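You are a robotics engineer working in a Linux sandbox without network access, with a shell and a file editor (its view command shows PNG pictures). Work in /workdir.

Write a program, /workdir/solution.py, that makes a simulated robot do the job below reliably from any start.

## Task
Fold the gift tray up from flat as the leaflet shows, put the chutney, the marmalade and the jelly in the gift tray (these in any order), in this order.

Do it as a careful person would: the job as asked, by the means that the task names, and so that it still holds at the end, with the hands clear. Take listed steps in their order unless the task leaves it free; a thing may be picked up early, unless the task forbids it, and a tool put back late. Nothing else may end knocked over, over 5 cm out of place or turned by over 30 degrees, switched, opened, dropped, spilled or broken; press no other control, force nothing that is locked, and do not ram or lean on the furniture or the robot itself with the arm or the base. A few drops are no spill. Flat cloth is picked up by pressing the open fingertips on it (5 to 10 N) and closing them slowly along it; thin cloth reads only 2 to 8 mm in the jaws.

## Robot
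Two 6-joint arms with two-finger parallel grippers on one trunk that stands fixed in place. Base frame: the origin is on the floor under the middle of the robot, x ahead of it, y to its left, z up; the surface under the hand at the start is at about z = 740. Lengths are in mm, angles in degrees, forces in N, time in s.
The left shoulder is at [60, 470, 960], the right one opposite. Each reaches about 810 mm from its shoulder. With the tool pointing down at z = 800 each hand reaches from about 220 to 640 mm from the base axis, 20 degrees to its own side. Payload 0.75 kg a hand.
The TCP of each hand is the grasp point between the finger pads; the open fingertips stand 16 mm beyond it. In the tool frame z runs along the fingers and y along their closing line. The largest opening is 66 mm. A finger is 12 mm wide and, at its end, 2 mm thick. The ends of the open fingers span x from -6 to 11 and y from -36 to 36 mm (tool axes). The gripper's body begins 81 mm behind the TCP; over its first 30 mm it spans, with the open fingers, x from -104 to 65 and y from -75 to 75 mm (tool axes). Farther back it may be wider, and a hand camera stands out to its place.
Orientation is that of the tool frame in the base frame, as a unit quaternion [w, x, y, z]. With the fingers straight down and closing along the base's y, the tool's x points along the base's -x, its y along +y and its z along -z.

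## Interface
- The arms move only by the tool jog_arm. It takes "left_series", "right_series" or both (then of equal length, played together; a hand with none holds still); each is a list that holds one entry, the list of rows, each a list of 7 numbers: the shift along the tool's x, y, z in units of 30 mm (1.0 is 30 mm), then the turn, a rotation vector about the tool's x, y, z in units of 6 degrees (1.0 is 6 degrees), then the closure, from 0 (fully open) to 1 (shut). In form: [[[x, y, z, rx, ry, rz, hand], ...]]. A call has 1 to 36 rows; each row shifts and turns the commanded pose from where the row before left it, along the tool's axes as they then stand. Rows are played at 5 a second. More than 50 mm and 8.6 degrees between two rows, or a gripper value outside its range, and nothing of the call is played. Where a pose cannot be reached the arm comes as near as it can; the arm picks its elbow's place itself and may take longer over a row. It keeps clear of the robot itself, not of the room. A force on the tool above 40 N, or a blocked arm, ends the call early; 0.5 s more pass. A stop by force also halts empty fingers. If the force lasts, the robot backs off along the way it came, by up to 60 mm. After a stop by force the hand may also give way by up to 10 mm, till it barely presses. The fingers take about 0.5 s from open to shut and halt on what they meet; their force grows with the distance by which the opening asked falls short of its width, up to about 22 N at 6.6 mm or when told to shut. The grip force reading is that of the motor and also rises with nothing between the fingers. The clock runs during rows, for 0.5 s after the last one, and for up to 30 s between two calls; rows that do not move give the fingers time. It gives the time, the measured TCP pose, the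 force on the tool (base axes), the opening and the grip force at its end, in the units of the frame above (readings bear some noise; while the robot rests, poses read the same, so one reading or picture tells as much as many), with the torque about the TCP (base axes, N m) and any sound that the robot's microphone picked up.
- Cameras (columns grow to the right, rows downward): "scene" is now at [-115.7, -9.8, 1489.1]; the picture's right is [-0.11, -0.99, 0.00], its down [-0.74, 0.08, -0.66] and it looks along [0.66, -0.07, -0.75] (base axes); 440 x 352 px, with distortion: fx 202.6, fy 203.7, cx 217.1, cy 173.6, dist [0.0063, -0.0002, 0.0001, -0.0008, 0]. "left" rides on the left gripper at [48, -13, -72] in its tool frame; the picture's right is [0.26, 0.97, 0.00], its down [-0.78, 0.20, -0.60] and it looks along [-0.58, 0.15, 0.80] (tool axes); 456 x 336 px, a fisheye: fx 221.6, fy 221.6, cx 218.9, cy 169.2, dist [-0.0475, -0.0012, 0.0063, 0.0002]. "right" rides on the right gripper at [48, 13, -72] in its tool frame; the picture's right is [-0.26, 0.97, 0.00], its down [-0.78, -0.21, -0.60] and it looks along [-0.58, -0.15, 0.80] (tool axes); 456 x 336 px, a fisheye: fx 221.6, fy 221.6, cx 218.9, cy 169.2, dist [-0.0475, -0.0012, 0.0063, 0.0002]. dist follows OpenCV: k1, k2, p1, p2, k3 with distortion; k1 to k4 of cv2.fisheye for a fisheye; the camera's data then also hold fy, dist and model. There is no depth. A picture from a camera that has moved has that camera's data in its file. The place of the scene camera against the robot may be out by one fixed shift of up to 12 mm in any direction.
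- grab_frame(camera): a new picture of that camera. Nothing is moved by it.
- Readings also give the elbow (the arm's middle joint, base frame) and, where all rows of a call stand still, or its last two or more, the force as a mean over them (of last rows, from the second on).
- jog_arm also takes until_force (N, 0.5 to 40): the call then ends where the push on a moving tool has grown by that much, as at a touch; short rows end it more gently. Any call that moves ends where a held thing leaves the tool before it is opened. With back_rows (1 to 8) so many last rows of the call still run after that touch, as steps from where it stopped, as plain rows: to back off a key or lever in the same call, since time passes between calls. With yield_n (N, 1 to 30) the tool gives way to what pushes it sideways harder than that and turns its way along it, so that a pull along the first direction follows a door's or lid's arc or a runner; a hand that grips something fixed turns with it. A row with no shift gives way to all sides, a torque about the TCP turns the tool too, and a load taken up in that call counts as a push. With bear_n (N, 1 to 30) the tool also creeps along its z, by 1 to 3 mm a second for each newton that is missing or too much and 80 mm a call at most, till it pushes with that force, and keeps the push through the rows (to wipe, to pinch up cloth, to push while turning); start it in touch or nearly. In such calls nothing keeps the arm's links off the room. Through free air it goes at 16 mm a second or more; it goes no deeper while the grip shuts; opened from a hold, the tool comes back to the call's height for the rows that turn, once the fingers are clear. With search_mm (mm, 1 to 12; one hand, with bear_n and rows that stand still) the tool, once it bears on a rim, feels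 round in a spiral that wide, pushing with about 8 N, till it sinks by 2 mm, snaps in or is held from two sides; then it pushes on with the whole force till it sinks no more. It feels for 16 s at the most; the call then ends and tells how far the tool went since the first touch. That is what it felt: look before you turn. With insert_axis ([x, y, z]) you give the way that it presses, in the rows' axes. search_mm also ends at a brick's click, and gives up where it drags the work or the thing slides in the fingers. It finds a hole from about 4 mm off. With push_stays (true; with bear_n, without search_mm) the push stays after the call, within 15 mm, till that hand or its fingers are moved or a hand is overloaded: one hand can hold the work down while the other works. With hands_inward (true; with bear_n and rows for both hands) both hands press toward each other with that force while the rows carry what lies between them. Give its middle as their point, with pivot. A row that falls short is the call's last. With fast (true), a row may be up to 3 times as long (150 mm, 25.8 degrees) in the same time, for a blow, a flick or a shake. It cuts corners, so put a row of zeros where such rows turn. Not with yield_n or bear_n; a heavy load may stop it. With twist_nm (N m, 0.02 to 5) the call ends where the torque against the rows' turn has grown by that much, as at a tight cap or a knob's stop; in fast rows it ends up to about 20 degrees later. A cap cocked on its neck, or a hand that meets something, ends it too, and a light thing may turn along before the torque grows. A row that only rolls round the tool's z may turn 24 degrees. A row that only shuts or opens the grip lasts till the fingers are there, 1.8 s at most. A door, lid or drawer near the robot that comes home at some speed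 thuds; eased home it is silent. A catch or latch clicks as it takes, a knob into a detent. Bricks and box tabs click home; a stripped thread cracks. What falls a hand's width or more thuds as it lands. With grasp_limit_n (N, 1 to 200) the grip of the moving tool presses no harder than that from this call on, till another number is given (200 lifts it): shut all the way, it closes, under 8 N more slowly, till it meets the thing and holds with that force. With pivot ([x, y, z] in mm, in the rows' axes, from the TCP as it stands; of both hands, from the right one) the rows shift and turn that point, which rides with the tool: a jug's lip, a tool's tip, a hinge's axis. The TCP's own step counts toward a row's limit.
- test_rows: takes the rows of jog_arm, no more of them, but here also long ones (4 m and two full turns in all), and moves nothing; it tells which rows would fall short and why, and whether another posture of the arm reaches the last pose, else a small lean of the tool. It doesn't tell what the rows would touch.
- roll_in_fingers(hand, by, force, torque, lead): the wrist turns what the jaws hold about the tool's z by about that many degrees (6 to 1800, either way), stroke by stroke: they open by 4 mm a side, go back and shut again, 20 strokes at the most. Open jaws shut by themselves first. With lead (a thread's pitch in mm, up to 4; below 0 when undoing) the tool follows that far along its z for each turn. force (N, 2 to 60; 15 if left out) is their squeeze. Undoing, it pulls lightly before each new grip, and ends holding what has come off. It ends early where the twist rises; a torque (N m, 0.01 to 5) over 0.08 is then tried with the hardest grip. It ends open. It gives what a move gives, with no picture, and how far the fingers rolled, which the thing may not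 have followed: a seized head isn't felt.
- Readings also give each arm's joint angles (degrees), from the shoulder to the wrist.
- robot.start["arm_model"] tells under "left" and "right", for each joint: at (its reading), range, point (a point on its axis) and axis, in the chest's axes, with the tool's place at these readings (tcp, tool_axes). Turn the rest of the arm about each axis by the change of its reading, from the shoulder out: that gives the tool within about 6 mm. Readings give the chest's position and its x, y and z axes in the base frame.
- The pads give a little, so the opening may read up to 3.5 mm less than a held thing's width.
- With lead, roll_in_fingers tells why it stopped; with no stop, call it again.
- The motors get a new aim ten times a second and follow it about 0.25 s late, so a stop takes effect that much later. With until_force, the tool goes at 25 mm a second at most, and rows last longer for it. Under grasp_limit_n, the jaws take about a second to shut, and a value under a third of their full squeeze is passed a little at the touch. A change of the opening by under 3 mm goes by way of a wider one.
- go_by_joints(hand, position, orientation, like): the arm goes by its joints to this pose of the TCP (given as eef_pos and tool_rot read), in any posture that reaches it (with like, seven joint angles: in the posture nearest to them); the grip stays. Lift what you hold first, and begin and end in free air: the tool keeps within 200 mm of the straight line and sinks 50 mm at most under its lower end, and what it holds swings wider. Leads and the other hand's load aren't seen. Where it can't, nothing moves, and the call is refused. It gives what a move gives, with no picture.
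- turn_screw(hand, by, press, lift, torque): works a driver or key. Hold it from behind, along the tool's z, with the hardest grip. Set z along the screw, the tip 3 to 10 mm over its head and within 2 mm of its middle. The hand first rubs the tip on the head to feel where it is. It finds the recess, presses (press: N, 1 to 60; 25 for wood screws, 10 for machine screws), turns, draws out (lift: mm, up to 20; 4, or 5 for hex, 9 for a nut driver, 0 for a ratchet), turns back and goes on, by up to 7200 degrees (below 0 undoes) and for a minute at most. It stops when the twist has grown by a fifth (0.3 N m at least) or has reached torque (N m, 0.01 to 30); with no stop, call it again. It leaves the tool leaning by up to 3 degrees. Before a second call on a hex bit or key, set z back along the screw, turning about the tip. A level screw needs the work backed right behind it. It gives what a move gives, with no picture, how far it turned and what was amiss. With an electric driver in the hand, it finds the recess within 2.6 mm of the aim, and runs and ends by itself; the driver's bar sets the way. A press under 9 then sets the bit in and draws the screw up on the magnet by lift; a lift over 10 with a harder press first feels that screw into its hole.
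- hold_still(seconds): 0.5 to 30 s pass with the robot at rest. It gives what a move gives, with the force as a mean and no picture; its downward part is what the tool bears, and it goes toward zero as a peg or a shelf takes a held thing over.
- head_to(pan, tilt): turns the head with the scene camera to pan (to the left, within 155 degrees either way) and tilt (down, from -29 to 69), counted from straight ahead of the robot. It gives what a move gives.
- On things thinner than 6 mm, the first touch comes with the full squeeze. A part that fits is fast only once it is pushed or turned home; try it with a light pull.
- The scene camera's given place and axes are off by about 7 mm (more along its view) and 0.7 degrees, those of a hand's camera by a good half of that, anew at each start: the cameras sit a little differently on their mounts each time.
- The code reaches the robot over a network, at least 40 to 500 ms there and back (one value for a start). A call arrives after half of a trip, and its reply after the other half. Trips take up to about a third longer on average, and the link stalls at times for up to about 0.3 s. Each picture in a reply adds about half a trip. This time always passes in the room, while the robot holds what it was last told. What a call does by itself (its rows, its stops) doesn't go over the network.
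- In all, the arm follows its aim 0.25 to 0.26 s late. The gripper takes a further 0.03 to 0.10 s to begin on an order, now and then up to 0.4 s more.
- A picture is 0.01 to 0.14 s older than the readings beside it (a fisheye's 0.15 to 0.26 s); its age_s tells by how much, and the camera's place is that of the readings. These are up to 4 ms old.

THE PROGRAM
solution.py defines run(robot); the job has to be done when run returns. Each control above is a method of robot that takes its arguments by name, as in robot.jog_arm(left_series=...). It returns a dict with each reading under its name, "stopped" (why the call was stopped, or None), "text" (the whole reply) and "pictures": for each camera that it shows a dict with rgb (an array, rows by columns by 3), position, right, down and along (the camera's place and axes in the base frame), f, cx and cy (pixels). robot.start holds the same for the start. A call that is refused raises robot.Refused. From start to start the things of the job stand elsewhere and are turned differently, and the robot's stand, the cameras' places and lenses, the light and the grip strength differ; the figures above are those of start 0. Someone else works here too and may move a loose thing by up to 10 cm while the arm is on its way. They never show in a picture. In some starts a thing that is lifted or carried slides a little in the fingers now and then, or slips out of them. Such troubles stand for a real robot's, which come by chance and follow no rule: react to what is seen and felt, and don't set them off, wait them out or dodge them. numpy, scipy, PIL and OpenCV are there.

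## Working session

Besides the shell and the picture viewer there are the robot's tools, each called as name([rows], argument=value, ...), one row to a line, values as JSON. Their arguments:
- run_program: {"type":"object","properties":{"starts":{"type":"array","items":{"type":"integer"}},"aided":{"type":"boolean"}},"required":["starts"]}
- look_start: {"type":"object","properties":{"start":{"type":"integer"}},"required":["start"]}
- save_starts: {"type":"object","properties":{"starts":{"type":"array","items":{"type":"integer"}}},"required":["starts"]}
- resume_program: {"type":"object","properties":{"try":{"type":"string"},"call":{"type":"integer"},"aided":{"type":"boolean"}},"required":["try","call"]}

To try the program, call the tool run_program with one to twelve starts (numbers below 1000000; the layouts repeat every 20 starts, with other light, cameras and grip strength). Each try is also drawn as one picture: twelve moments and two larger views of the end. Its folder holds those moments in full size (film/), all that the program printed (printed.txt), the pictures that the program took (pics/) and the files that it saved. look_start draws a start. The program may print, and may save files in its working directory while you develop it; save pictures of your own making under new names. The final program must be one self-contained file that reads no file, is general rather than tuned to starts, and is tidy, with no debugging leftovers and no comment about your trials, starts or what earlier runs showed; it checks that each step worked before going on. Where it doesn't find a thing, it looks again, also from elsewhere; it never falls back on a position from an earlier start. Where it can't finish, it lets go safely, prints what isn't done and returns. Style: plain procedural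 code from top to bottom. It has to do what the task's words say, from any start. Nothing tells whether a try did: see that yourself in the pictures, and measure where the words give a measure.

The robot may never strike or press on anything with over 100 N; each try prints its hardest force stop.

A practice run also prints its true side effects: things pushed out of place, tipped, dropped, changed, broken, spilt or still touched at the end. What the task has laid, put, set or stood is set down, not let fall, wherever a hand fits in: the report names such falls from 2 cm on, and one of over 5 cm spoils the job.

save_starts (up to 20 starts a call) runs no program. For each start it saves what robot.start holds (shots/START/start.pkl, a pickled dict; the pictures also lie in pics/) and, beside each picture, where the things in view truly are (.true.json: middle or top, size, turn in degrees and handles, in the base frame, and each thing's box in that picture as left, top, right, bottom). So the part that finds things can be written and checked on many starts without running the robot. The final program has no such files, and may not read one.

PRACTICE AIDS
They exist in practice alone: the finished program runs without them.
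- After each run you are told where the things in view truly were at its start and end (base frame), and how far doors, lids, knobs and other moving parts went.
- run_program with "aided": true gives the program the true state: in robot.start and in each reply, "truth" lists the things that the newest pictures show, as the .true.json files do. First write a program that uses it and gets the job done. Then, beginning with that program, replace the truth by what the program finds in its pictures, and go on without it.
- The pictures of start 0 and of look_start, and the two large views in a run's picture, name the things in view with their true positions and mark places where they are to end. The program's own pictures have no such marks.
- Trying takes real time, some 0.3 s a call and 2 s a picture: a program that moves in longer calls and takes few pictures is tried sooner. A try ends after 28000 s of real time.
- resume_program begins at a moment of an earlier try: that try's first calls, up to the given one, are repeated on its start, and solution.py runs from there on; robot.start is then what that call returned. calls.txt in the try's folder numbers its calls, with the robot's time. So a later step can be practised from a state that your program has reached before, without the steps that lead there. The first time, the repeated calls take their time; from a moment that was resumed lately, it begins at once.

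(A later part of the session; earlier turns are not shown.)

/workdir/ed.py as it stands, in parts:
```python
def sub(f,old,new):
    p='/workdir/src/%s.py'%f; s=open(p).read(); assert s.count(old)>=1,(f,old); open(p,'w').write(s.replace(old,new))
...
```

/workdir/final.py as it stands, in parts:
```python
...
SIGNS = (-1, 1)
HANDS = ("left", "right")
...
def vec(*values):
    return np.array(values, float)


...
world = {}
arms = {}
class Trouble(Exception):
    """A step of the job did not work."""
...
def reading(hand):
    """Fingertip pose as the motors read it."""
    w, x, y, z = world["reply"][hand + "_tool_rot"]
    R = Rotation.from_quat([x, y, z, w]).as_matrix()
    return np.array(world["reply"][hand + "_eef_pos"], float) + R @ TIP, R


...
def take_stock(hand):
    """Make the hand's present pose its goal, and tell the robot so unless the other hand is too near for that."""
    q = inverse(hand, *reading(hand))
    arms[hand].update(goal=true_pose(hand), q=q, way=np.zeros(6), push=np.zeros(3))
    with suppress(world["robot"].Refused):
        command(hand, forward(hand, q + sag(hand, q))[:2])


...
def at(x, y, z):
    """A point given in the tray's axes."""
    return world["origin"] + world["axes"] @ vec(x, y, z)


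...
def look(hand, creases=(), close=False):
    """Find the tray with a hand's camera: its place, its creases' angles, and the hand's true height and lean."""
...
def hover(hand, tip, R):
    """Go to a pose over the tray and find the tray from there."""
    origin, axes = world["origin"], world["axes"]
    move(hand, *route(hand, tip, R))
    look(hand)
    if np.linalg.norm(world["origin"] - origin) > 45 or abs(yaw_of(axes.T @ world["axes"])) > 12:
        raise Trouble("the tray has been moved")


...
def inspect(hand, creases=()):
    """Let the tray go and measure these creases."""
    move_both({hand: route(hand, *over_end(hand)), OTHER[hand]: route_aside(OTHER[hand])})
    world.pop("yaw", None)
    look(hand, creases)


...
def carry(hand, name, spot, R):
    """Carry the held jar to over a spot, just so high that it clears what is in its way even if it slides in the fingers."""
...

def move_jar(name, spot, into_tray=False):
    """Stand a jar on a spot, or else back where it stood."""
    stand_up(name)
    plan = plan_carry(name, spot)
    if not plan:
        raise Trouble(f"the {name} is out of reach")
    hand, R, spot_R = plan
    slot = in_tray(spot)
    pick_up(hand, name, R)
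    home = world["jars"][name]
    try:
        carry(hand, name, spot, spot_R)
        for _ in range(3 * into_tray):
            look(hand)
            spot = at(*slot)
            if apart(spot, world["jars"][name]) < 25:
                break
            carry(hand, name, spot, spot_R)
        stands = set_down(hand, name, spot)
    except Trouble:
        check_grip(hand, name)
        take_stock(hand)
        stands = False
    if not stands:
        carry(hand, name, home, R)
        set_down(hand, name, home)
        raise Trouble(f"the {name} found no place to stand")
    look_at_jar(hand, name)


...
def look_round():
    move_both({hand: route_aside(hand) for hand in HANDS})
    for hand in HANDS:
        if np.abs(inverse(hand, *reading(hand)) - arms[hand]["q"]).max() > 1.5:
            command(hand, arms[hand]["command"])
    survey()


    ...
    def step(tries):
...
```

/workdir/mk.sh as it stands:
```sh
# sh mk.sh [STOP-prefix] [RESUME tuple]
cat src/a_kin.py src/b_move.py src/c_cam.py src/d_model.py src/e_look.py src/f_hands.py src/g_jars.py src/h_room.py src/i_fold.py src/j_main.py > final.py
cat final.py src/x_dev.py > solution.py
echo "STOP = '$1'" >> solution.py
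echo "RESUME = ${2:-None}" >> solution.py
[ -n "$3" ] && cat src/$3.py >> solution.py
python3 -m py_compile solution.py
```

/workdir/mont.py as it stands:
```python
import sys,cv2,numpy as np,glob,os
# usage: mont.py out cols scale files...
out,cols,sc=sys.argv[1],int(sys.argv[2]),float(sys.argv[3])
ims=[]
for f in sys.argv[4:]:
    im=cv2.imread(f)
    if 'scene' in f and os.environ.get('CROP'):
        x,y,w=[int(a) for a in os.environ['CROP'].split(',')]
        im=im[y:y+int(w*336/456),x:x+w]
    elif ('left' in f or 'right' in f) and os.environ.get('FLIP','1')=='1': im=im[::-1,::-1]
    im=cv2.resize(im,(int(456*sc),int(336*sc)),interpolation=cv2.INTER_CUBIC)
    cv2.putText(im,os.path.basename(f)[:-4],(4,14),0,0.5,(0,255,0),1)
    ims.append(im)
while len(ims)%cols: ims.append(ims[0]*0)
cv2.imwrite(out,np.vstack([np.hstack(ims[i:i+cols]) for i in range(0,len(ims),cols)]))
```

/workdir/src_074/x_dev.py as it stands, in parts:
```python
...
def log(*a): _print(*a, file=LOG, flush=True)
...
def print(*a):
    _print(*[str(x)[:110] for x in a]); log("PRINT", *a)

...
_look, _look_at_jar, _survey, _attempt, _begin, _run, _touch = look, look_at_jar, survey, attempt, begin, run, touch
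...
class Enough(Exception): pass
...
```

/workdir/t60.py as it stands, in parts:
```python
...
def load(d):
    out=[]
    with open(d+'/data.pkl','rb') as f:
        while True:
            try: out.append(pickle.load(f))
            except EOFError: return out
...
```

View /workdir/runs/082_start345/film.png

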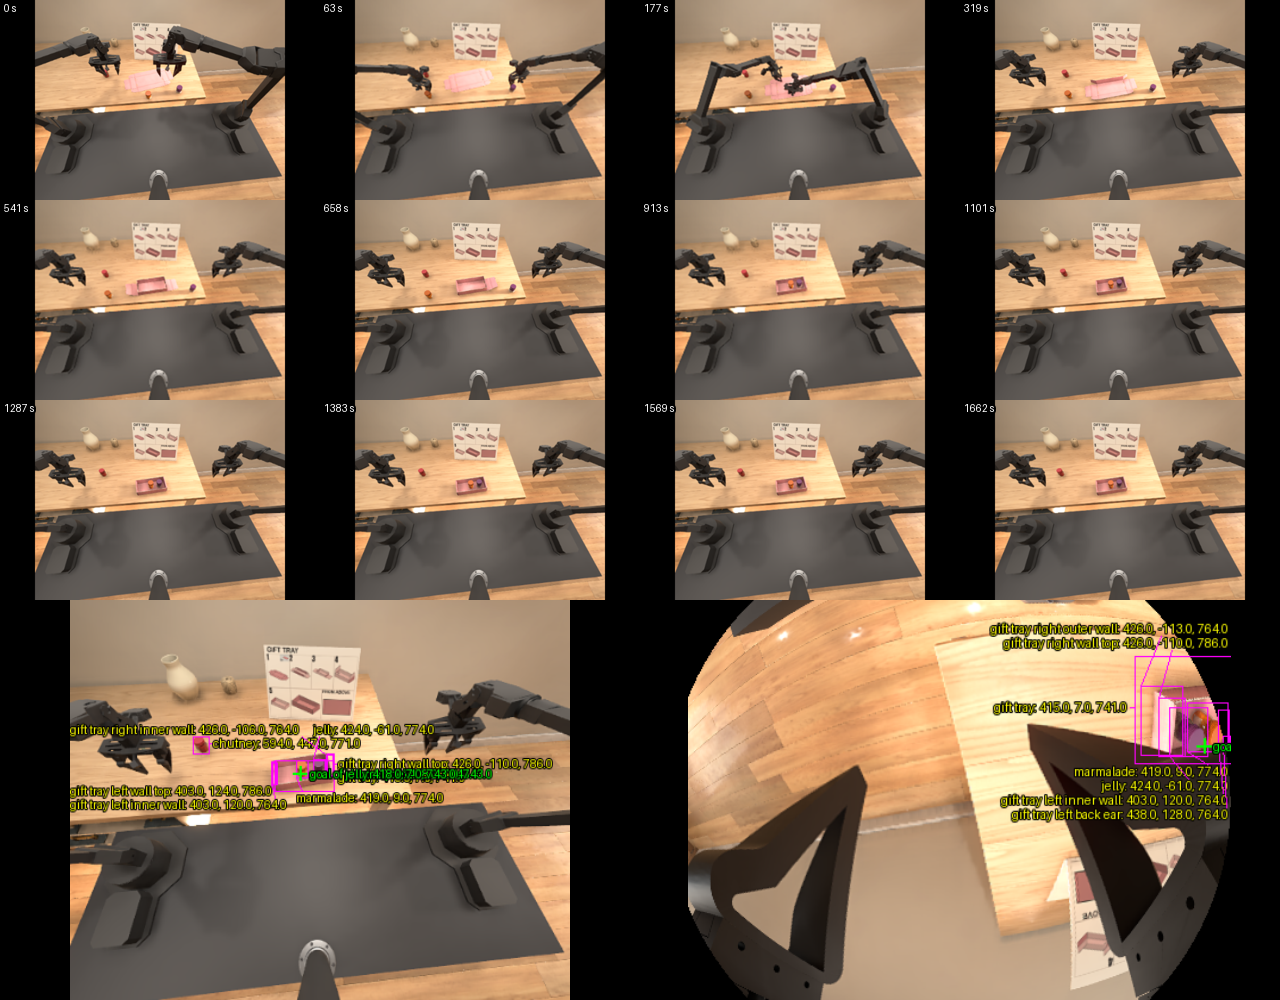

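```bash
cd /workdir && awk 'NR>=310 && NR<=385' runs/082_start345/calls.txt | cut -c1-170 | tr '\n' ';'; echo; ls runs/082_start345/pics | grep png | awk -F_ '$1>=325 && $1<=440' | tr '\n' ' '; cat rs.sh; cat src/y8.py; cat src/x_dev.py; grep -n "^def look(" -A40 final.py
```

```text
310 787.9 s grab_frame;311 790.3 s jog_arm;312 791.8 s jog_arm;313 797.3 s jog_arm;314 797.5 s grab_frame;315 797.8 s grab_frame;316 799.7 s jog_arm;317 799.9 s grab_frame;318 800.2 s grab_frame;319 803.0 s jog_arm;320 804.0 s jog_arm;321 805.1 s jog_arm;322 806.1 s jog_arm;323 807.2 s jog_arm;324 808.1 s jog_arm;325 811.1 s jog_arm;326 811.3 s grab_frame;327 817.0 s jog_arm;328 817.1 s grab_frame;329 821.6 s jog_arm;330 821.8 s grab_frame;331 823.5 s jog_arm;332 824.5 s jog_arm;333 825.6 s jog_arm;334 825.7 s grab_frame;335 828.2 s jog_arm;336 829.7 s jog_arm;337 836.0 s jog_arm;338 836.2 s grab_frame;339 836.5 s grab_frame;340 837.8 s go_by_joints;341 843.9 s jog_arm;342 844.0 s grab_frame;343 845.9 s jog_arm;344 846.9 s jog_arm;345 848.0 s jog_arm;346 849.0 s jog_arm;347 850.1 s jog_arm;348 851.0 s jog_arm;349 854.9 s jog_arm;350 855.8 s go_by_joints;351 856.6 s jog_arm;352 857.5 s go_by_joints;353 858.3 s jog_arm;354 859.6 s jog_arm;355 860.7 s jog_arm;356 864.4 s jog_arm;357 864.5 s grab_frame;358 869.1 s jog_arm;359 869.2 s grab_frame;360 870.9 s jog_arm;361 871.9 s jog_arm;362 873.0 s jog_arm;363 874.0 s jog_arm;364 874.2 s grab_frame;365 876.6 s jog_arm;366 878.2 s jog_arm;367 884.5 s jog_arm;368 884.6 s grab_frame;369 885.0 s grab_frame;370 886.1 s go_by_joints;371 892.2 s jog_arm;372 892.4 s grab_frame;373 894.2 s jog_arm;374 895.3 s jog_arm;375 896.3 s jog_arm;376 897.4 s jog_arm;377 898.4 s jog_arm;378 899.3 s jog_arm;379 903.2 s jog_arm;380 904.1 s go_by_joints;381 904.9 s jog_arm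;382 905.8 s go_by_joints;383 906.7 s jog_arm;384 907.7 s jog_arm;385 909.1 s jog_arm;
326_right.png 328_scene.png 330_left.png 335_left.png 339_left.png 340_left.png 348_left.png 350_scene.png 352_right.png 354_right.png 358_right.png 359_right.png 361_right.png 362_right.png 370_right.png 372_scene.png 374_left.png 378_left.png 382_left.png 383_left.png 386_left.png 402_scene.png 404_left.png 409_left.png 413_left.png 414_left.png 417_left.png 433_scene.png 435_left.png 437_left.png sh mk.sh "" '{647:(308,[85,85,88,88,88,88,0,0,0,20,0,0],"seat the left"),739:(308,[85,85,88,88,88,88,0,0,0,50,54,45],"loosen the right"),339:(310,[14,14,0,0,0,0,0,0,0,0,0,0],"raise the near"),706:(310,[85,85,88,88,88,88,0,0,0,50,54,45],"loosen the right")}' y8


def begin(robot):
    global STOP
    start, angles, STOP = RESUME[min(RESUME, key=lambda t: abs(t - robot.start["clock"]))]
    class Fake:
        Refused = robot.Refused
        def go_by_joints(self, **k): raise self.Refused()
    Fake.start = pickle.load(open("/workdir/shots/%d/start.pkl" % start, "rb"))
    _begin(Fake())
    world.update(robot=robot, reply=robot.start)
    for hand in HANDS:
        arms[hand]["command"] = reading(hand); take_stock(hand)
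    world["angles"][:] = angles
    world["sweeps"] = {s: 9 * (angle("wall", s) > 75) for s in SIGNS}
    old = pickle.load(open("/workdir/runs/%s.pkl" % {308: "072_start308/stage22", 310: "074_start310/stage66"}[start], "rb"))[1]
    for hand in HANDS:
        arms[hand].update(errors=old[hand]["errors"] * 4, spins=old[hand]["spins"] * 4)
    look_round()
    inspect("left", [("wall", -1), ("wall", 1), ("outer", 1)][:2 + (angles[9] > 0)])

_attempt0 = _attempt
def _attempt(what, step):
    def limited(tries):
        if tries >= 2: raise Enough()
        return step(tries)
    _attempt0(what, limited)

def move(hand, *legs):
    if sys._getframe(1).f_code.co_name == "roll_end" and len(legs) > 6:
        for leg in legs: move_both({hand: [leg]})
    else: move_both({hand: legs})


# ---- dev helpers
import pickle, time, sys, copy, traceback
np.set_printoptions(precision=1, suppress=True, linewidth=200)
LOG = open("log.txt", "w")
DEV = {"n": 0, "snaps": 0, "A": np.zeros(12), "told": np.zeros(12), "T": {}, "flip": None}
NAMES = "N F nr nl fr fl Ro Rr Ri Lo Lr Li".split()
def log(*a): _print(*a, file=LOG, flush=True)
_print = print
def print(*a):
    _print(*[str(x)[:110] for x in a]); log("PRINT", *a)

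def take_truth(r):
    T = {t["name"]: t for t in r.get("truth", []) or []}
    DEV["T"].update(T)
    if "gift tray" in T and DEV["flip"] is None: DEV["flip"] = np.sin(np.radians(T["gift tray"]["yaw"])) < 0
    N, F, L, R = ("front", "back", "left", "right") if DEV["flip"] else ("back", "front", "right", "left")
    for i, k in enumerate(CREASES):
        if k[0] == "wall": n = (N if k[1] < 0 else F) + " wall"
        elif k[0] == "ear": n = (R if k[2] < 0 else L) + " " + (N if k[1] < 0 else F) + " ear"
        else: n = (R if k[1] < 0 else L) + {"outer": " outer wall", "rim": " wall top", "inner": " inner wall"}[k[0]]
        if "gift tray " + n in T: DEV["A"][i] = T["gift tray " + n]["now"]

def changed():
    A, told = DEV["A"], DEV["told"]
    s = " ".join("%s=%.0f" % (n, a) for n, a, b in zip(NAMES, A, told) if abs(a - b) > 1.4)
    DEV["told"] = np.where(abs(A - told) > 1.4, A, told)
    g = DEV["T"].get("gift tray")
    if g:
        p = np.r_[g["centre"][:2], g["yaw"] % 180 - 90]
        if np.abs(p - DEV.get("p", 0)).max() > 2: DEV["p"] = p; s += " @%s" % p.round().astype(int)
    for n in JARS:
        j = DEV["T"].get(n)
        if j:
            p = np.r_[j["centre"], j.get("tilt") or 0]
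            if np.abs(p - DEV.get(n, 0)).max() > 2: DEV[n] = p; s += " %s%s" % (n[:3], p.round().astype(int))
    return s

def caller():
    f = sys._getframe(2)
    while f.f_code.co_name in ("move", "move_both", "command", "jaws", "grab", "call"): f = f.f_back
    return "%s:%d" % (f.f_code.co_name, f.f_lineno - f.f_code.co_firstlineno)

class Counter:
    def __init__(self, robot): self.r = robot; self.start = robot.start; self.Refused = robot.Refused
    def __getattr__(self, name):
        def call(**k):
            DEV["n"] += 1
            r = getattr(self.r, name)(**k)
            take_truth(r)
            if name == "grab_frame":
                DEV["snaps"] += 1
                pickle.dump({"pic": r["pictures"][k["camera"]], "cam": k["camera"], "T": DEV["T"], "A": DEV["A"], "arms": arms, "by": caller(), "args": DEV.get("args"),
                             "world": {a: ({x: y for x, y in b.items() if x != "pictures"} if a == "reply" else b) for a, b in world.items() if a != "robot"}}, open("snap_%03d.pkl" % DEV["snaps"], "wb"))
                return r
            with open("data.pkl", "ab") as f: pickle.dump(({a: v for a, v in r.items() if a not in ("pictures",)}, arms), f)
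            s = ""
            for h in HANDS:
                if (h + "_series" in k or k.get("hand") == h) and "origin" in world:
                    old, world["reply"] = world["reply"], r
                    s += " %s%s e%s w%.0f" % (h[0], in_tray(true_pose(h)[0]).round().astype(int), ((true_pose(h)[0] - arms[h]["goal"][0]) @ world["axes"]).round().astype(int), r[h + "_width"])
                    world["reply"] = old
            known = ("clock", "left_", "right_", "chest", "head pan", "stops so far", "left joints allow", "right joints allow")
            extra = [l[:110] for l in r["text"].split("\n") if l and not l.startswith(known)]
            log(re.sub(r"\[ ", "[", re.sub(" +", " ", "#%d %s%s | %s %s" % (DEV["n"], caller(), s, changed(), "!! %s" % extra if extra else ""))))
            return r
        return call

_look, _look_at_jar, _survey, _attempt, _begin, _run, _touch = look, look_at_jar, survey, attempt, begin, run, touch
def tray_err():
    g = DEV["T"].get("gift tray")
    est = np.r_[world["origin"][:2], yaw_of(world["axes"])]
    return "err%s" % (est - np.r_[g["centre"][:2], g["yaw"] % 180 - 90]).round().astype(int) if g else "at%s" % est.round().astype(int)
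def look(hand, creases=(), close=False):
    DEV["args"] = (creases, close)
    try: F = _look(hand, creases, close)
    except Trouble:
        log("  look", DEV["snaps"], hand, "FAILED"); raise
    log("  look", DEV["snaps"], hand[0], "%d %.2f" % (F["good"], F["share"]), tray_err(), "dz%.1f" % arms[hand]["shift"][2], "tw", np.degrees(to_rotvec(arms[hand]["twist"]))[:2],
        " ".join("%s=%.0f(%.0f)" % (n, a, b) for n, a, b, k in zip(NAMES, world["angles"], DEV["A"], CREASES) if k in creases or DEV["T"] and abs(a - b) > 12))
    return F
def look_at_jar(hand, name):
    DEV["args"] = name
    try: d = _look_at_jar(hand, name)
    except Trouble:
        log("  jar", DEV["snaps"], hand, name, "FAILED"); raise
    j = DEV["T"].get(name)
    log("  jar", DEV["snaps"], hand[0], name, "moved %.1f" % d, "err", (world["jars"][name][:2] - (j["centre"][:2] if j else 0)).round(), "dz%.1f" % arms[hand]["shift"][2], "LYING %s" % world["lying"][name] if name in world["lying"] else "")
    return d
def survey():
    _survey()
    log("  survey", DEV["snaps"], tray_err(), "depth %d" % world["depth"], *[(world["jars"][n][:2] - (DEV["T"][n]["centre"][:2] if n in DEV["T"] else 0)).round().astype(int) for n in JARS], changed())
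def touch(hand, tip, force):
    z = arms[hand]["shift"][2]; _touch(hand, tip, force); log("  touch", hand[0], "%.1f" % (z - arms[hand]["shift"][2]))
class Enough(Exception): pass
def attempt(what, step):
    if STOP and what.startswith(STOP): 
        pickle.dump(({k: v for k, v in world.items() if k != "robot"}, arms, DEV), open("stage%d.pkl" % DEV["n"], "wb")); log("== stop call", DEV["n"]); raise Enough()
    pickle.dump(({k: v for k, v in world.items() if k != "robot"}, arms, DEV), open("stage%d.pkl" % DEV["n"], "wb"))
    log("==", what, "call", DEV["n"], "t=%d" % world["reply"]["clock"])
    _attempt(what, step)
def begin(robot):
    if not RESUME:
        take_truth(robot.start); return _begin(robot)
    w, a, d = pickle.load(open("/workdir/runs/%s/stage%d.pkl" % RESUME, "rb"))
    world["lying"] = {}; world["unsure"] = []; world["sighted"] = {}; world["sweeps"] = {s: 9 * (w["angles"][(s + 1) // 2] > 75) for s in SIGNS}; world.update(w); arms.update(a); DEV.update(d); world["robot"] = robot
def run(robot):
    try: _run(Counter(robot))
    except Enough: pass
    except Exception: log(traceback.format_exc()); raise
    log("END t=%d" % world["reply"]["clock"], " ".join("%s=%.0f" % x for x in zip(NAMES, DEV["A"])))
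_carry = carry
def carry(hand, name, spot, R):
    _carry(hand, name, spot, R); log("  slip %.1f" % arms[hand]["slip"])
644:def look(hand, creases=(), close=False):
645-    """Find the tray with a hand's camera: its place, its creases' angles, and the hand's true height and lean."""
646-    arm, picture, creases = arms[hand], grab(hand), creases or world["unsure"]
647-    if not close:
648-        height, *lean = np.median(arm["errors"], 0)
649-        correct(hand, height * UP, from_rotvec(lean))
650-    place, axes = hand_camera(hand)
651-    hide_jars(picture, (place, axes), world["jars"].values())
652-    camera, angles = (in_tray(place), world["axes"].T @ axes), world["angles"]
653-    known = 1 / min(len(arm["errors"]) ** 2, 3 if creases and not walls_up() else 10)
654-    doubt = vec(4, 4, 1, 0.2, 0.2, 0.5) if close else vec(10, 10, 10 * known, 3 * known, 3 * known, 3)
655-
656-    def fit_from(camera, start):
657-        loose = [0 if key[0] != "wall" and a > 70 else 12 if key in creases else 0 if abs(a) < 3 else 1.5 for key, a in zip(CREASES, start)]
658-        fit = fit_outline(picture, camera, start, np.r_[doubt, loose], (20, 12, 8, 5, 3, 3)[close:])
659-        possible = fit["angles"][:2].min() > -10
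660-        return {**fit, "merit": possible * fit["good"] * fit["share"] ** 2 * (1 if start is angles else 0.85)}
661-
662-    guesses = [(camera, angles)]
663-    if not close:
664-        guesses.append((search_place(picture, camera, angles, (16, 8, 4, 2)), angles))
665-    if creases:
666-        guesses.append(search_creases(picture, *guesses[-1], 2 * creases))
667-    fit = max((fit_from(*guess) for guess in guesses), key=lambda fit: fit["merit"])
668-    points, share = (20, 0.4) if apart(fit["camera"][0], camera[0]) < 8 and len(world["seated"]) == 2 else (30, 0.6)
669-    if fit["good"] < points or fit["share"] < share:
670-        raise Trouble(f"the {hand} camera doesn't make out the tray")
671-    R = fit["camera"][1] @ arm["camera"][1].T
672-    tip = fit["camera"][0] - R @ arm["camera"][0]
673-    read_tip, read_R = reading(hand)
674-    if "yaw" in world and len(arm["spins"]) < 7:
675-        arm["spins"].append(np.clip(world["yaw"] - yaw_of(read_R @ R.T), -7, 7))
676-    axes = rot("z", yaw_of(read_R @ R.T) + np.median(arm["spins"] or [0]))
677-    shift, twist = (TABLE + tip[2] - read_tip[2]) * UP, axes @ R @ read_R.T
678-    world.update(origin=read_tip + shift - axes @ tip, axes=axes, angles=fit["angles"])
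679-    for key in creases:
680-        if key[0] == "ear":
681-            expect(key, measure_ear(picture, fit["camera"], fit["angles"], key))
682-    arm["errors"] = [np.r_[shift[2], to_rotvec(twist)]] + [error for error in arm["errors"] if error.any()]
683-    correct(hand, shift, twist)
684-    return fit
```

```bash
cd /workdir && P=runs/082_start345/pics; python mont.py v/m.png 3 1.1 $P/340_left.png $P/359_right.png $P/378_left.png $P/382_left.png $P/383_left.png $P/414_left.png; sed -n '/^def measure_cast/,/^def measure_ear/p' final.py | head -260
```

```text
def measure_cast(picture):
    """How much redder and bluer than it is a camera shows the table's wood."""
    r, g, b, _, plain = colour_layers(picture)
    red, blue = np.log(r / g) - WOOD[0], np.log(b / g) - WOOD[1]
    bluer = np.percentile(np.r_[blue[plain], 0], 20)
    return np.median(np.r_[red[plain & (np.abs(blue - bluer) < 0.05) & (r < 252)], 0]), bluer


def add_colours(picture, cast):
    """Per pixel: brightness, redness and blueness against the wood, and how much it looks like card."""
    r, g, b, light, plain = colour_layers(picture)
    red, blue = np.log(r / g) - cast[0], np.log(b / g) - cast[1]
    wood = plain & (blue < -0.17)
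    wood_red, wood_blue = (np.median(red[wood]), np.median(blue[wood])) if wood.sum() > 2000 else WOOD
    full = np.clip(np.median(np.r_[blue[plain & (blue > wood_blue + 0.1)] - wood_blue, 0.25]), 0.15, 0.25)
    # Card that is lit only by the wood's glow shows redder and less blue.
    pink = ramp(blue - wood_blue + 1.2 * np.maximum(red - 0.39, 0), 0, full)
    pink = np.minimum(pink, np.maximum(ramp(b, 222, 250), ramp(g, 256, 250)))
    pink *= 0.5 + 0.5 * np.maximum(ramp(red, 0.1, 0.15), ramp(r, 240, 252))
    glare = (pink > 0.25) & (g > 200) & (red < 0.5 * np.median(np.r_[red[(pink > 0.7) & (light > 0.6)], 0]) - 0.03)
    if picture["model"] == "fisheye":
        light[cv2.morphologyEx(np.uint8(glare), cv2.MORPH_OPEN, np.ones((3, 3))) > 0] = 0.35
    picture.update(light=light, shade=np.log(g + 17), tones=np.log(cv2.GaussianBlur(np.float32(picture["rgb"]), (0, 0), 0.9) + 20),
                   red=(red - max(wood_red, 0.17)) / (4 * full), blue=(blue - wood_blue) / (4 * full), pink=np.float32(pink),
                   card=np.float32((2 * ramp(pink, 0.35, 0.75) - 1) * (cv2.erode(light, np.ones((3, 3))) > 0.4)))
    return picture


def agreement(picture, camera, angles):
    """Pixels of card that the model covers, less the other pixels that it covers."""
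    return float(picture["card"][silhouette(picture, camera, angles) > 0].sum())


def search_place(picture, camera, angles, steps):
    """Slide and spin the camera over the model till they agree best."""
    best = agreement(picture, camera, angles)
    for step in steps:
        for _ in range(6):
            pivot = vec(*np.clip(camera[0][:2], -60, 60), 0)
            tries = [(camera[0] + step * vec(x, y, 0), camera[1]) for x in (-1, 0, 1) for y in (-1, 0, 1) if x or y]
            tries += [(pivot + R @ (camera[0] - pivot), R @ camera[1]) for R in (rot("z", s * step / 2.5) for s in SIGNS)]
            scores = [agreement(picture, other, angles) for other in tries]
            if max(scores) <= best:
                break
            best, camera = max(scores), tries[np.argmax(scores)]
    return camera


def search_creases(picture, camera, angles, creases):
    """Change a crease's state where another one, with its own best camera place, agrees clearly better."""
    for key in [key for key in creases if key[0] in STATES]:
        first = CREASES.index(key)
        tries = [np.r_[angles[:first], state, angles[first + len(state):]] for state in STATES[key[0]]]
        best = max(((search_place(picture, camera, other, (8, 4, 2)), other) for other in tries), key=lambda pair: agreement(picture, *pair))
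        if agreement(picture, *best) > 1.003 * agreement(picture, camera, angles):
            camera, angles = best
    return camera, angles


def measure_ear(picture, camera, angles, key):
```

View /workdir/v/m.png

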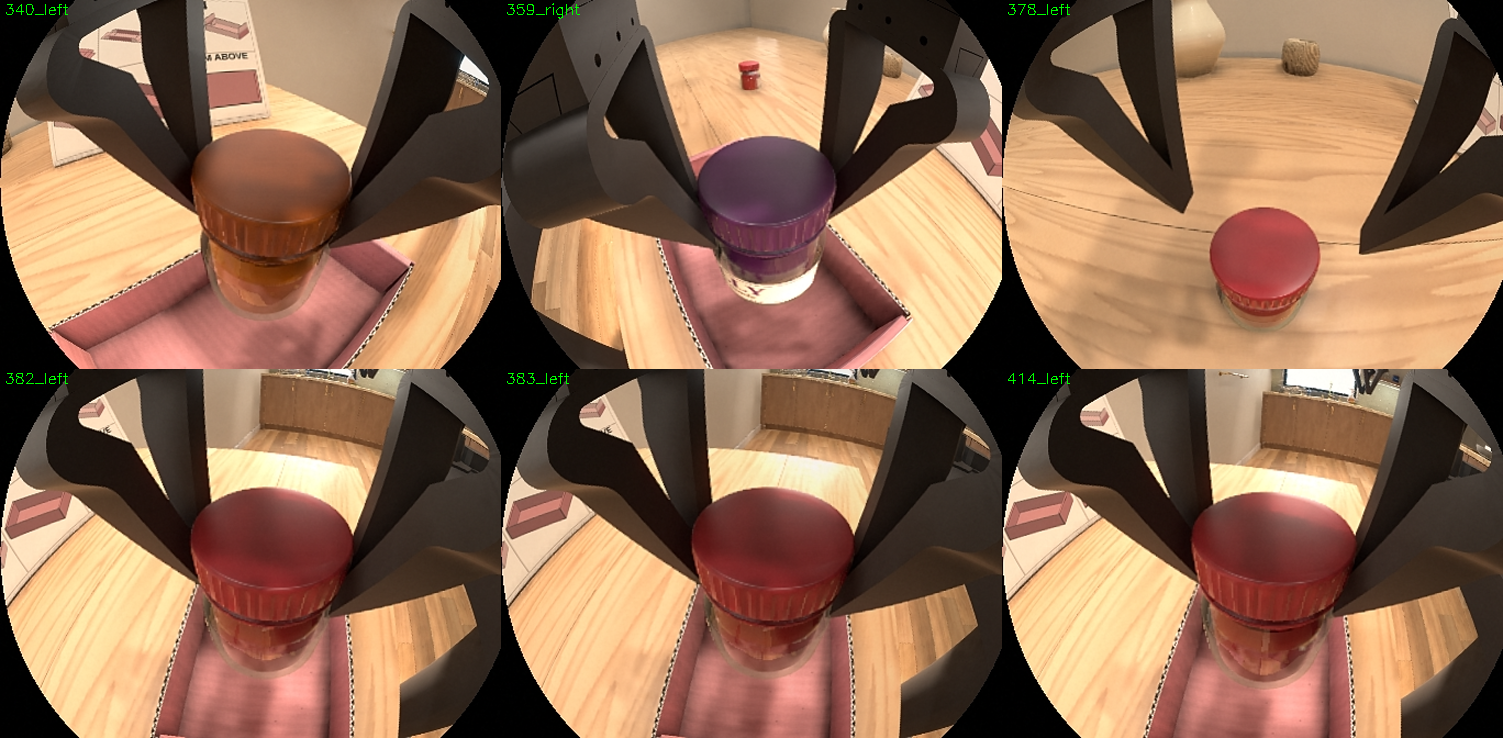

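```bash
cd /workdir && cp -r src src_082 && cp final.py final_082.py && python - <<'E'
from ed import *
sub('g_jars', '''def move_jar(name, spot, into_tray=False):''', '''def look_past_jar(hand, name, spot, R):
    """Find the tray from over a spot in it or, where the held jar hides too much of it, from farther back or aside."""
    with suppress(Trouble):
        return look(hand)
    for aside in (0, -50, 50):
        carry(hand, name, spot + R @ vec(60, aside, 0), R)
        with suppress(Trouble):
            look(hand)
            break
    else:
        raise Trouble(f"the {hand} camera doesn't make out the tray")
    carry(hand, name, spot, R)


def move_jar(name, spot, into_tray=False):''')
sub('g_jars', '''            look(hand)
            spot = at(*slot)''', '''            look_past_jar(hand, name, spot, spot_R)
            spot = at(*slot)''')
E
diff src_082/g_jars.py src/g_jars.py; cat ed.py; sed -n '120,200p' src/h_room.py; grep -n "^def inspect" -A32 final.py; grep -n "^def apart" -A4 final.py; ls shots | tr '\n' ' '; ls src
```

```text
174a175,188
> def look_past_jar(hand, name, spot, R):
>     """Find the tray from over a spot in it or, where the held jar hides too much of it, from farther back or aside."""
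>     with suppress(Trouble):
>         return look(hand)
>     for aside in (0, -50, 50):
>         carry(hand, name, spot + R @ vec(60, aside, 0), R)
>         with suppress(Trouble):
>             look(hand)
>             break
>     else:
>         raise Trouble(f"the {hand} camera doesn't make out the tray")
>     carry(hand, name, spot, R)
> 
> 
188c202
<             look(hand)
---
>             look_past_jar(hand, name, spot, spot_R)
def sub(f,old,new):
    p='/workdir/src/%s.py'%f; s=open(p).read(); assert s.count(old)>=1,(f,old); open(p,'w').write(s.replace(old,new))
def redef(f,name,new):
    import re
    p='/workdir/src/%s.py'%f; s=open(p).read(); i=s.index('\ndef %s('%name)+1
    m=re.search(r'\n\n\n(?=\S)',s[i:]); j=i+m.start()+1 if m else len(s)
    s=s[:i]+new.strip('\n')+'\n'+s[j:] if new else s[:i-2]+s[j:]
    open(p,'w').write(s)
        world["yaw"] = yaw_of(axes)
        if source in HANDS:
            true_up(source, picture, origin, axes)
            origin = world["origin"]
        world.setdefault("edge", find_table_edge(picture))
        feet = {name: foot + world["origin"] - origin for name, foot in find_jars(picture).items()}
        for name, foot in feet.items():
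            if all(apart(foot, known.get(name, 0 * UP)) > 25 for known in (world["jars"], world["sighted"])):
                world["jars"][name] = foot
        world["sighted"].update(feet)
        world.update(view=picture, depth=origin[0] - world["edge"])
        missing -= {"tray", *feet, *world["lying"]}
    if missing - set(world["jars"]):
        raise Trouble("the tray or a jar is not to be seen")


def look_round():
    move_both({hand: route_aside(hand) for hand in HANDS})
    for hand in HANDS:
        if np.abs(inverse(hand, *reading(hand)) - arms[hand]["q"]).max() > 1.5:
            command(hand, arms[hand]["command"])
    survey()


def make_room():
    """Clear the jars out of the way and bring the tray to the work place."""
    for _ in range(8):
        blocking = [name for name in JARS if is_in_the_way(world["jars"][name])]
        if blocking:
            park(max(blocking, key=lambda name: abs(world["jars"][name][1])))
        elif is_in_place():
            return
        else:
            slide_tray()
            look_round()
    raise Trouble("there is no room to fold the tray")
880:def inspect(hand, creases=()):
881-    """Let the tray go and measure these creases."""
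882-    move_both({hand: route(hand, *over_end(hand)), OTHER[hand]: route_aside(OTHER[hand])})
883-    world.pop("yaw", None)
884-    look(hand, creases)
885-
886-
887-def lower_jar(hand, expected):
888-    """Lower a held jar in small steps till it is felt to stand, which is expected with the fingertips at this height."""
889-    x, y, start = tip = arms[hand]["goal"][0]
890-    step, halts = np.clip(apart(tip, shoulder(hand)) ** 2 / 35000, 3.5, 8), 0
891-    for z in np.arange(start - step, expected - 17, -step):
892-        before = true_pose(hand)[0][2]
893-        if not holds_jar(hand) or halts > (before > expected + 12):
894-            break
895-        move(hand, to(vec(x, y, z), step=4))
896-        halts += before - true_pose(hand)[0][2] < 0.55 * step
897-    rest_at(hand, vec(x, y, true_pose(hand)[0][2]))
898-    move(hand, to())
899-
900-
901-def let_go():
902-    """After a mishap: ease off, set a held jar down, open the fingers unless one would be driven into the table, and rise."""
903-    for hand in HANDS:
904-        take_stock(hand)
905-        if holds_jar(hand):
906-            lower_jar(hand, TABLE + 20)
907-        if abs(arms[hand]["goal"][1][2, 1]) < 0.3 or width(hand) > 30:
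908-            jaws(hand, 66)
909-    for hand in sorted(HANDS, key=width, reverse=True):
910-        move(hand, *route(hand, *arms[hand]["goal"])[:2])
911-
912-
40:def apart(a, b):
41-    """Distance as seen from above."""
42-    return np.linalg.norm((a - b)[:2])
43-
44-
0 1 10 100 101 102 103 104 105 106 107 108 109 11 110 111 112 113 114 115 116 117 118 119 12 120 121 122 123 124 125 126 127 128 129 13 130 131 132 133 134 135 136 137 138 139 14 15 16 17 18 19 2 225 3 308 310 4 400 401 402 403 404 405 406 407 408 409 410 411 412 413 414 415 416 417 418 419 420 421 422 423 424 425 426 427 428 429 430 431 432 433 434 435 436 437 438 439 440 441 442 443 444 445 446 447 448 449 450 451 452 453 454 455 456 457 458 459 460 461 462 463 464 465 466 467 468 469 470 471 472 473 474 475 476 477 478 479 480 481 482 483 484 485 486 487 488 489 490 491 492 493 494 495 496 497 498 499 5 6 7 8 9 a_kin.py
b_move.py
c_cam.py
d_model.py
e_look.py
f_hands.py
g_jars.py
h_room.py
i_fold.py
j_main.py
x_dev.py
y1.py
y2.py
y3.py
y4.py
y5.py
y6.py
y7.py
y8.py
```

save_starts(starts=[345])

```text
shots/345: start.pkl, pics/000_scene.true.json, pics/000_right.true.json, pics/000_left.true.json
```

```bash
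cd /workdir && cat > src/y9.py <<'E'


def begin(robot):
    class Fake:
        Refused = robot.Refused
        def go_by_joints(self, **k): raise self.Refused()
    Fake.start = pickle.load(open("/workdir/shots/345/start.pkl", "rb"))
    _begin(Fake())
    world.update(robot=robot, reply=robot.start)
    for hand in HANDS:
        arms[hand]["command"] = reading(hand); take_stock(hand)
    world["angles"][:] = [88, 88, 89, 89, 89, 89, 90, 90, 90, 90, 90, 90]
    world["sweeps"] = {s: 9 for s in SIGNS}
    world["seated"] = {-1, 1}
    look_round()
    for _ in range(2):
        inspect("left")

def fold_tray(): pass

_attempt0 = _attempt
def _attempt(what, step):
    def limited(tries):
        if tries >= 2: raise Enough()
        return step(tries)
    _attempt0(what, limited)
E
sh mk.sh "" None y9; cat last.sh
```

```text
date; for R in $(ls runs | tail -${1:-1}); do echo $R; cut -c1-150 runs/$R/log.txt | sed -n '/inspect/,$p' | grep -v "look_round\|hover\|take_stock\|let_go\|survey\|hold:\|touch\|inspect"; done
```

resume_program(try="082_start345", call=327, aided=true)

```text
start 345: the program ran to its end; ended at 870 s after 30 calls; force stops 1, the hardest at 40 N; side effects: none; picture: runs/084_start345/film.png
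truly, at the start (base frame, mm): gift tray middle [503.0, 22.0, 741.0], turned -79.0 degrees; chutney middle [574.0, 400.0, 771.0], turned 115.0 degrees; gift tray inside top [507.0, 23.0, 743.0], turned -79.0 degrees; marmalade middle [320.0, 33.0, 771.0], turned 25.0 degrees; jelly middle [353.0, -216.0, 771.0], turned -105.0 degrees; gift tray left front ear middle [396.0, 146.0, 741.0], turned to -0.0 degrees (shut 90.0, open 0.0); gift tray left inner wall middle [464.0, 213.0, 741.0], turned to -0.0 degrees (shut 90.0, open 0.0); gift tray left wall top middle [469.0, 188.0, 741.0], turned to -0.0 degrees (shut 90.0, open 0.0); gift tray left outer wall middle [474.0, 163.0, 741.0], turned to 0.0 degrees (shut 90.0, open 0.0); gift tray left back ear middle [553.0, 178.0, 741.0], turned to 0.0 degrees (shut 90.0, open 0.0); gift tray front wall middle [423.0, 6.0, 741.0], turned to -0.0 degrees (shut 90.0, open 0.0); gift tray right front ear middle [452.0, -134.0, 741.0], turned to 0.0 degrees (shut 90.0, open 0.0); gift tray back wall middle [583.0, 38.0, 741.0], turned to -0.0 degrees (shut 90.0, open 0.0); gift tray right outer wall middle [531.0, -119.0, 741.0], turned to 0.0 degrees (shut 90.0, open 0.0); gift tray right wall top middle [536.0, -144.0, 741.0], turned to -0.0 degrees (shut 90.0, open 0.0); gift tray right inner wall middle [541.0, -169.0, 741.0], turned to -0.0 degrees (shut 90.0, open 0.0)
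truly, at the end (base frame, mm): gift tray middle [415.0, 7.0, 741.0], turned -84.0 degrees; chutney middle [411.0, 74.0, 774.0], turned 75.0 degrees; gift tray inside top [419.0, 7.0, 743.0], turned -84.0 degrees; marmalade middle [419.0, 9.0, 774.0], turned 64.0 degrees; jelly middle [424.0, -61.0, 774.0], turned -73.0 degrees; gift tray left wall top middle [403.0, 124.0, 786.0], turned to 90.9 degrees (shut 90.0, open 0.0); gift tray left front ear middle [369.0, 121.0, 763.0], turned to 89.5 degrees (shut 90.0, open 0.0); gift tray left outer wall middle [403.0, 128.0, 764.0], turned to 89.3 degrees (shut 90.0, open 0.0); gift tray left inner wall middle [403.0, 120.0, 764.0], turned to 88.2 degrees (shut 90.0, open 0.0); gift tray right wall top middle [426.0, -110.0, 786.0], turned to 89.4 degrees (shut 90.0, open 0.0); gift tray right outer wall middle [426.0, -113.0, 764.0], turned to 89.3 degrees (shut 90.0, open 0.0); gift tray right inner wall middle [426.0, -106.0, 764.0], turned to 89.7 degrees (shut 90.0, open 0.0); gift tray right back ear middle [461.0, -107.0, 764.0], turned to 89.5 degrees (shut 90.0, open 0.0)
truly, parts that move: gift tray left front ear turns from 90 (shut) to 0 (open) degrees: -0 at the start, -78.3 to 172 on the way, 89.5 at the end; gift tray left inner wall turns from 90 (shut) to 0 (open) degrees: -0 at the start, -0 to 103.7 on the way, 88.2 at the end; gift tray left wall top turns from 90 (shut) to 0 (open) degrees: -0 at the start, -0 to 98.6 on the way, 90.9 at the end; gift tray left outer wall turns from 90 (shut) to 0 (open) degrees: 0 at the start, 0 to 89.8 on the way, 89.3 at the end; gift tray left back ear turns from 90 (shut) to 0 (open) degrees: 0 at the start, -72.6 to 172 on the way, 89.5 at the end; gift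 tray front wall turns from 90 (shut) to 0 (open) degrees: -0 at the start, -0 to 160.8 on the way, 89.2 at the end; gift tray right front ear turns from 90 (shut) to 0 (open) degrees: 0 at the start, -78.3 to 169.8 on the way, 89.5 at the end; gift tray back wall turns from 90 (shut) to 0 (open) degrees: -0 at the start, -0 to 159.8 on the way, 86.7 at the end
The tray is folded and holds the three jars.
```

```bash
cd /workdir; cut -c1-170 runs/084_start345/log.txt
```

```text
#1 take_stock:5 | nr=90 nl=90 fr=90 fl=90 Ro=89 Rr=89 Ri=90 Lo=89 Lr=91 Li=88 @[415 7 6] chu[574 400 771 0] mar[419 9 774 0] jel[424 -61 774 0] 
#2 take_stock:5 | 
#3 look_round:1 | 
  survey 1 err[-5 -5 -1] depth 140 [ -7 -12] [-34  -8] [-6 -8] 
#5 inspect:2 l[0 188 84] e[0 -2 -1] w66 r[-144 -421 220] e[2 0 0] w66 | N=89 F=87 
  look 2 l 159 0.92 err[-6  6 -3] dz0.5 tw [-0.3 -3.9] 
#7 inspect:2 l[1 191 85] e[1 1 0] w66 r[-129 -437 220] e[2 0 0] w66 | 
  look 3 l 160 0.90 err[-8  4 -3] dz0.9 tw [-0.4 -2.5] 
== put the chutney in call 8 t=829
#9 look_round:1 l[-84 426 223] e[-1 1 3] w66 r[-130 -434 221] e[2 0 1] w66 | 
  survey 4 err[-8  4 -3] depth 140 [ -7 -12] [-34  -8] [-6 -8] 
#11 pick_up:1 l[182 368 88] e[-1 1 -1] w66 | 
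  jar 5 l chutney moved 14.2 err [-1.  1.] dz2.7 
#13 pick_up:6 l[194 379 79] e[4 0 3] w66 | 
#14 settle:10 l[189 380 75] e[-1 1 -1] w66 | 
  jar 6 l chutney moved 0.4 err [-1.  2.] dz3.3 
#16 pick_up:13 l[188 379 33] e[-3 0 -1] w66 | 
#17 pick_up:14 l[188 380 32] e[-3 0 -2] w42 | 
#18 carry:13 l[-1 64 115] e[-2 0 -1] w42 | chu[401 69 853 1] 
  slip 0.0
  look 8 l 51 0.98 err[ 3  9 -1] dz1.6 tw [-0.2 -3.2] 
#21 set_down:4 l[0 67 56] e[-2 2 -3] w42 | chu[410 76 797 1] 
#22 lower_jar:8 l[0 67 49] e[-2 2 -2] w42 | chu[411 75 789 1] 
#23 lower_jar:8 l[0 67 41] e[-2 2 -2] w42 | chu[411 76 781 1] 
#24 lower_jar:8 l[0 67 34] e[-2 3 -1] w42 | chu[410 76 774 1] 
#25 lower_jar:8 l[1 66 34] e[0 1 6] w42 | 
#26 lower_jar:11 l[1 66 34] e[0 1 0] w42 | 
#27 set_down:10 l[1 66 83] e[0 2 -2] w66 | 
  jar 9 l chutney moved 0.9 err [1. 8.] dz-1.8 
#29 look_round:1 l[-83 421 219] e[-2 -2 -1] w66 r[-154 -434 221] e[3 0 1] w66 | 
  survey 10 err[ 3  9 -1] depth 140 [-24   5] [-34  -8] [-6 -8] 
PRINT The tray is folded and holds the three jars.
END t=869 N=89 F=87 nr=90 nl=90 fr=90 fl=90 Ro=89 Rr=89 Ri=90 Lo=89 Lr=91 Li=88
```

```bash
cd /workdir && cat runs/082_start345/pics/383_left.json; ls runs/084_start345/pics | tail -22 | tr '\n' ' '; cat > t61.py <<'E'
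import pickle, json, glob, copy, numpy as np, cv2
exec(open('final.py').read())
np.set_printoptions(precision=2, suppress=True)
s=pickle.load(open('runs/084_start345/snap_008.pkl','rb'))
print({k:(v if k!='rgb' else 0) for k,v in s['pic'].items() if k in('position','along','right','down')})
print(s['arms']['left']['goal'])
R=s['arms']['left']['goal'][1]; print('lean',np.degrees(np.arccos(-R[2,2])),'yaw',np.degrees(np.arctan2(R[1,2],R[0,2])))
cv2.imwrite('v/a_left.png', s['pic']['rgb'][...,::-1])
E
python t61.py; grep -n "^def fit_outline" -A48 final.py; grep -n "^def hide_jars" -A16 final.py; grep -n "^def grab" -A14 final.py
```

```text
{"position": [409.0, 125.7, 950.7], "right": [0.984, 0.1613, -0.0761], "down": [0.1673, -0.6869, 0.7072], "along": [0.0618, -0.7086, -0.7029], "f": 221.6, "cx": 218.9, "cy": 169.2, "fy": 221.6, "dist": [-0.0475, -0.0012, 0.0063, 0.0002], "model": "fisheye", "age_s": 0.207}383_scene.json 383_scene.png 385_left.json 385_left.png 387_left.json 387_left.png 389_scene.json 389_scene.png 391_left.json 391_left.png 394_left.json 394_left.png 398_left.json 398_left.png 399_left.json 399_left.png 407_left.json 407_left.png 409_scene.json 409_scene.png {'position': array([358.7, 110.8, 934.2]), 'right': array([ 0.57,  0.82, -0.06]), 'down': array([ 0.62, -0.38,  0.69]), 'along': array([ 0.54, -0.43, -0.72])}
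(array([404.89,  75.5 , 856.18]), array([[-0.65,  0.75,  0.11],
       [ 0.74,  0.66, -0.13],
       [-0.17,  0.  , -0.98]]))
lean 10.000000000000673 yaw -48.838844674622145
543:def fit_outline(picture, camera, angles, doubt, reaches):
544-    """Camera pose (tray axes) and crease angles that lay the model on the picture; doubt: how far each may be off."""
545-    def unpack(x):
546-        x = x * doubt
547-        return (camera[0] + x[:3], from_rotvec(np.radians(x[3:6])) @ camera[1]), angles + x[6:]
548-
549-    x = np.zeros(len(doubt))
550-    for reach in reaches:
551-        found = outline_matches(picture, *unpack(x), reach)
552-        for _ in range(3):
553-            error = outline_errors(picture, *unpack(x), found)
554-            J = np.array([(outline_errors(picture, *unpack(x + 0.01 * e), found) - error) / 0.01 if d else 0 * error
555-                          for e, d in zip(np.eye(len(x)), doubt)]).T
556-            weight = 1 / (1 + (error / (0.3 * reach)) ** 2) / (0.3 * reach) ** 2
557-            x = x - np.linalg.solve(J.T @ (J * weight[:, None]) + np.eye(len(x)), J.T @ (weight * error) + x)
558-    good = np.sum(np.abs(outline_errors(picture, *unpack(x), found)) < 1.5)
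559-    return {"camera": unpack(x)[0], "angles": unpack(x)[1], "good": good, "share": good / max(found["visible"], 1)}
560-
561-
562-# ---- Finding the tray and the jars
563-
564-JAR_RADIUS, LID_RADIUS, JAR_HEIGHT = 23.5, 22.3, 62.0
565-JARS = ("chutney", "marmalade", "jelly")
566-FINGER_EDGE = np.array([[-16.7, 33, -60.2], [-5, 33, 0], [4.9, 32.7, 0], [13.7, 52, -43.2]])
567-
568-
569-def at(x, y, z):
570-    """A point given in the tray's axes."""
571-    return world["origin"] + world["axes"] @ vec(x, y, z)
572-
573-
574-def facing(spin, lean_x=0.0, lean_y=0.0):
575-    """Tool axes: spun about the vertical, the body leaning toward the tray's x and y."""
576-    return world["axes"] @ rot("y", lean_x) @ rot("x", -lean_y) @ rot("z", spin) @ DOWN
577-
578-
579-def in_tray(point):
580-    return (point - world["origin"]) @ world["axes"]
581-
582-
583-def angle(*key):
584-    return world["angles"][CREASES.index(key)]
585-
586-
587-def walls_up():
588-    return max(angle("wall", sx) for sx in SIGNS) > 30
589-
590-
591-def expect(key, *angles):
633:def hide_jars(picture, camera, feet):
634-    """Leave the jars out of what the picture tells about the card."""
635-    ring = [(JAR_RADIUS + 6) * rot("z", a)[0] + z * UP for a in range(0, 360, 20) for z in (0, JAR_HEIGHT + 4)]
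636-    for foot in feet:
637-        seen = (foot + ring - camera[0]) @ camera[1]
638-        if seen[:, 2].min() > 0:
639-            hull = cv2.convexHull(to_pixels(picture, seen).astype(np.int32))
640-            for layer in ("light", "card"):
641-                cv2.fillConvexPoly(picture[layer], hull, 0)
642-
643-
644-def look(hand, creases=(), close=False):
645-    """Find the tray with a hand's camera: its place, its creases' angles, and the hand's true height and lean."""
646-    arm, picture, creases = arms[hand], grab(hand), creases or world["unsure"]
647-    if not close:
648-        height, *lean = np.median(arm["errors"], 0)
649-        correct(hand, height * UP, from_rotvec(lean))
600:def grab(camera):
601-    return add_colours(world["robot"].grab_frame(camera=camera)["pictures"][camera], world["casts"][camera])
602-
603-
604-def calibrate_camera(hand, picture):
605-    """The camera's pose on the gripper, from where the open fingers show in its picture."""
606-    tip, R = reading(hand)
607-    place, axes = camera_of(picture)
608-    camera = (R.T @ (place - tip), R.T @ axes)
609-    points, ways = [], []
610-    for sy in SIGNS:
611-        edge = FINGER_EDGE * [1, sy, 1]
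612-        for a, b, n in zip(edge, edge[1:], (20, 8, 20)):
613-            points += [a + (b - a) * (i + 1) / (n + 1) for i in range(n)]
614-            ways += [sy * unit(b - a)] * n
```

```bash
cd /workdir && cat >> src/y9.py <<'E'

_begin9 = begin
def begin(robot):
    _begin9(robot)
    for n, p in (("marmalade", (4, 2)), ("jelly", (2, -68))):
        world["jars"][n] = at(*p, 0)

_past = look_past_jar
def look_past_jar(hand, name, spot, R):
    log("  grip lean %.0f yaw %.0f" % (np.degrees(np.arccos(-R[2, 2])), np.degrees(np.arctan2(-R[1, 0], -R[0, 0]))))
    keep = copy.deepcopy(({k: world[k] for k in ("origin", "axes", "angles")}, arms[hand]["errors"]))
    for aside in (-50, 50):
        carry(hand, name, spot + R @ vec(60, aside, 0), R)
        with suppress(Trouble):
            look(hand)
        world.update(copy.deepcopy(keep[0])); arms[hand]["errors"] = list(keep[1])
    carry(hand, name, spot, R)
    log("  -- the real one")
    _past(hand, name, spot, R)
E
sh mk.sh "" None y9
```

```text
(no output)
```

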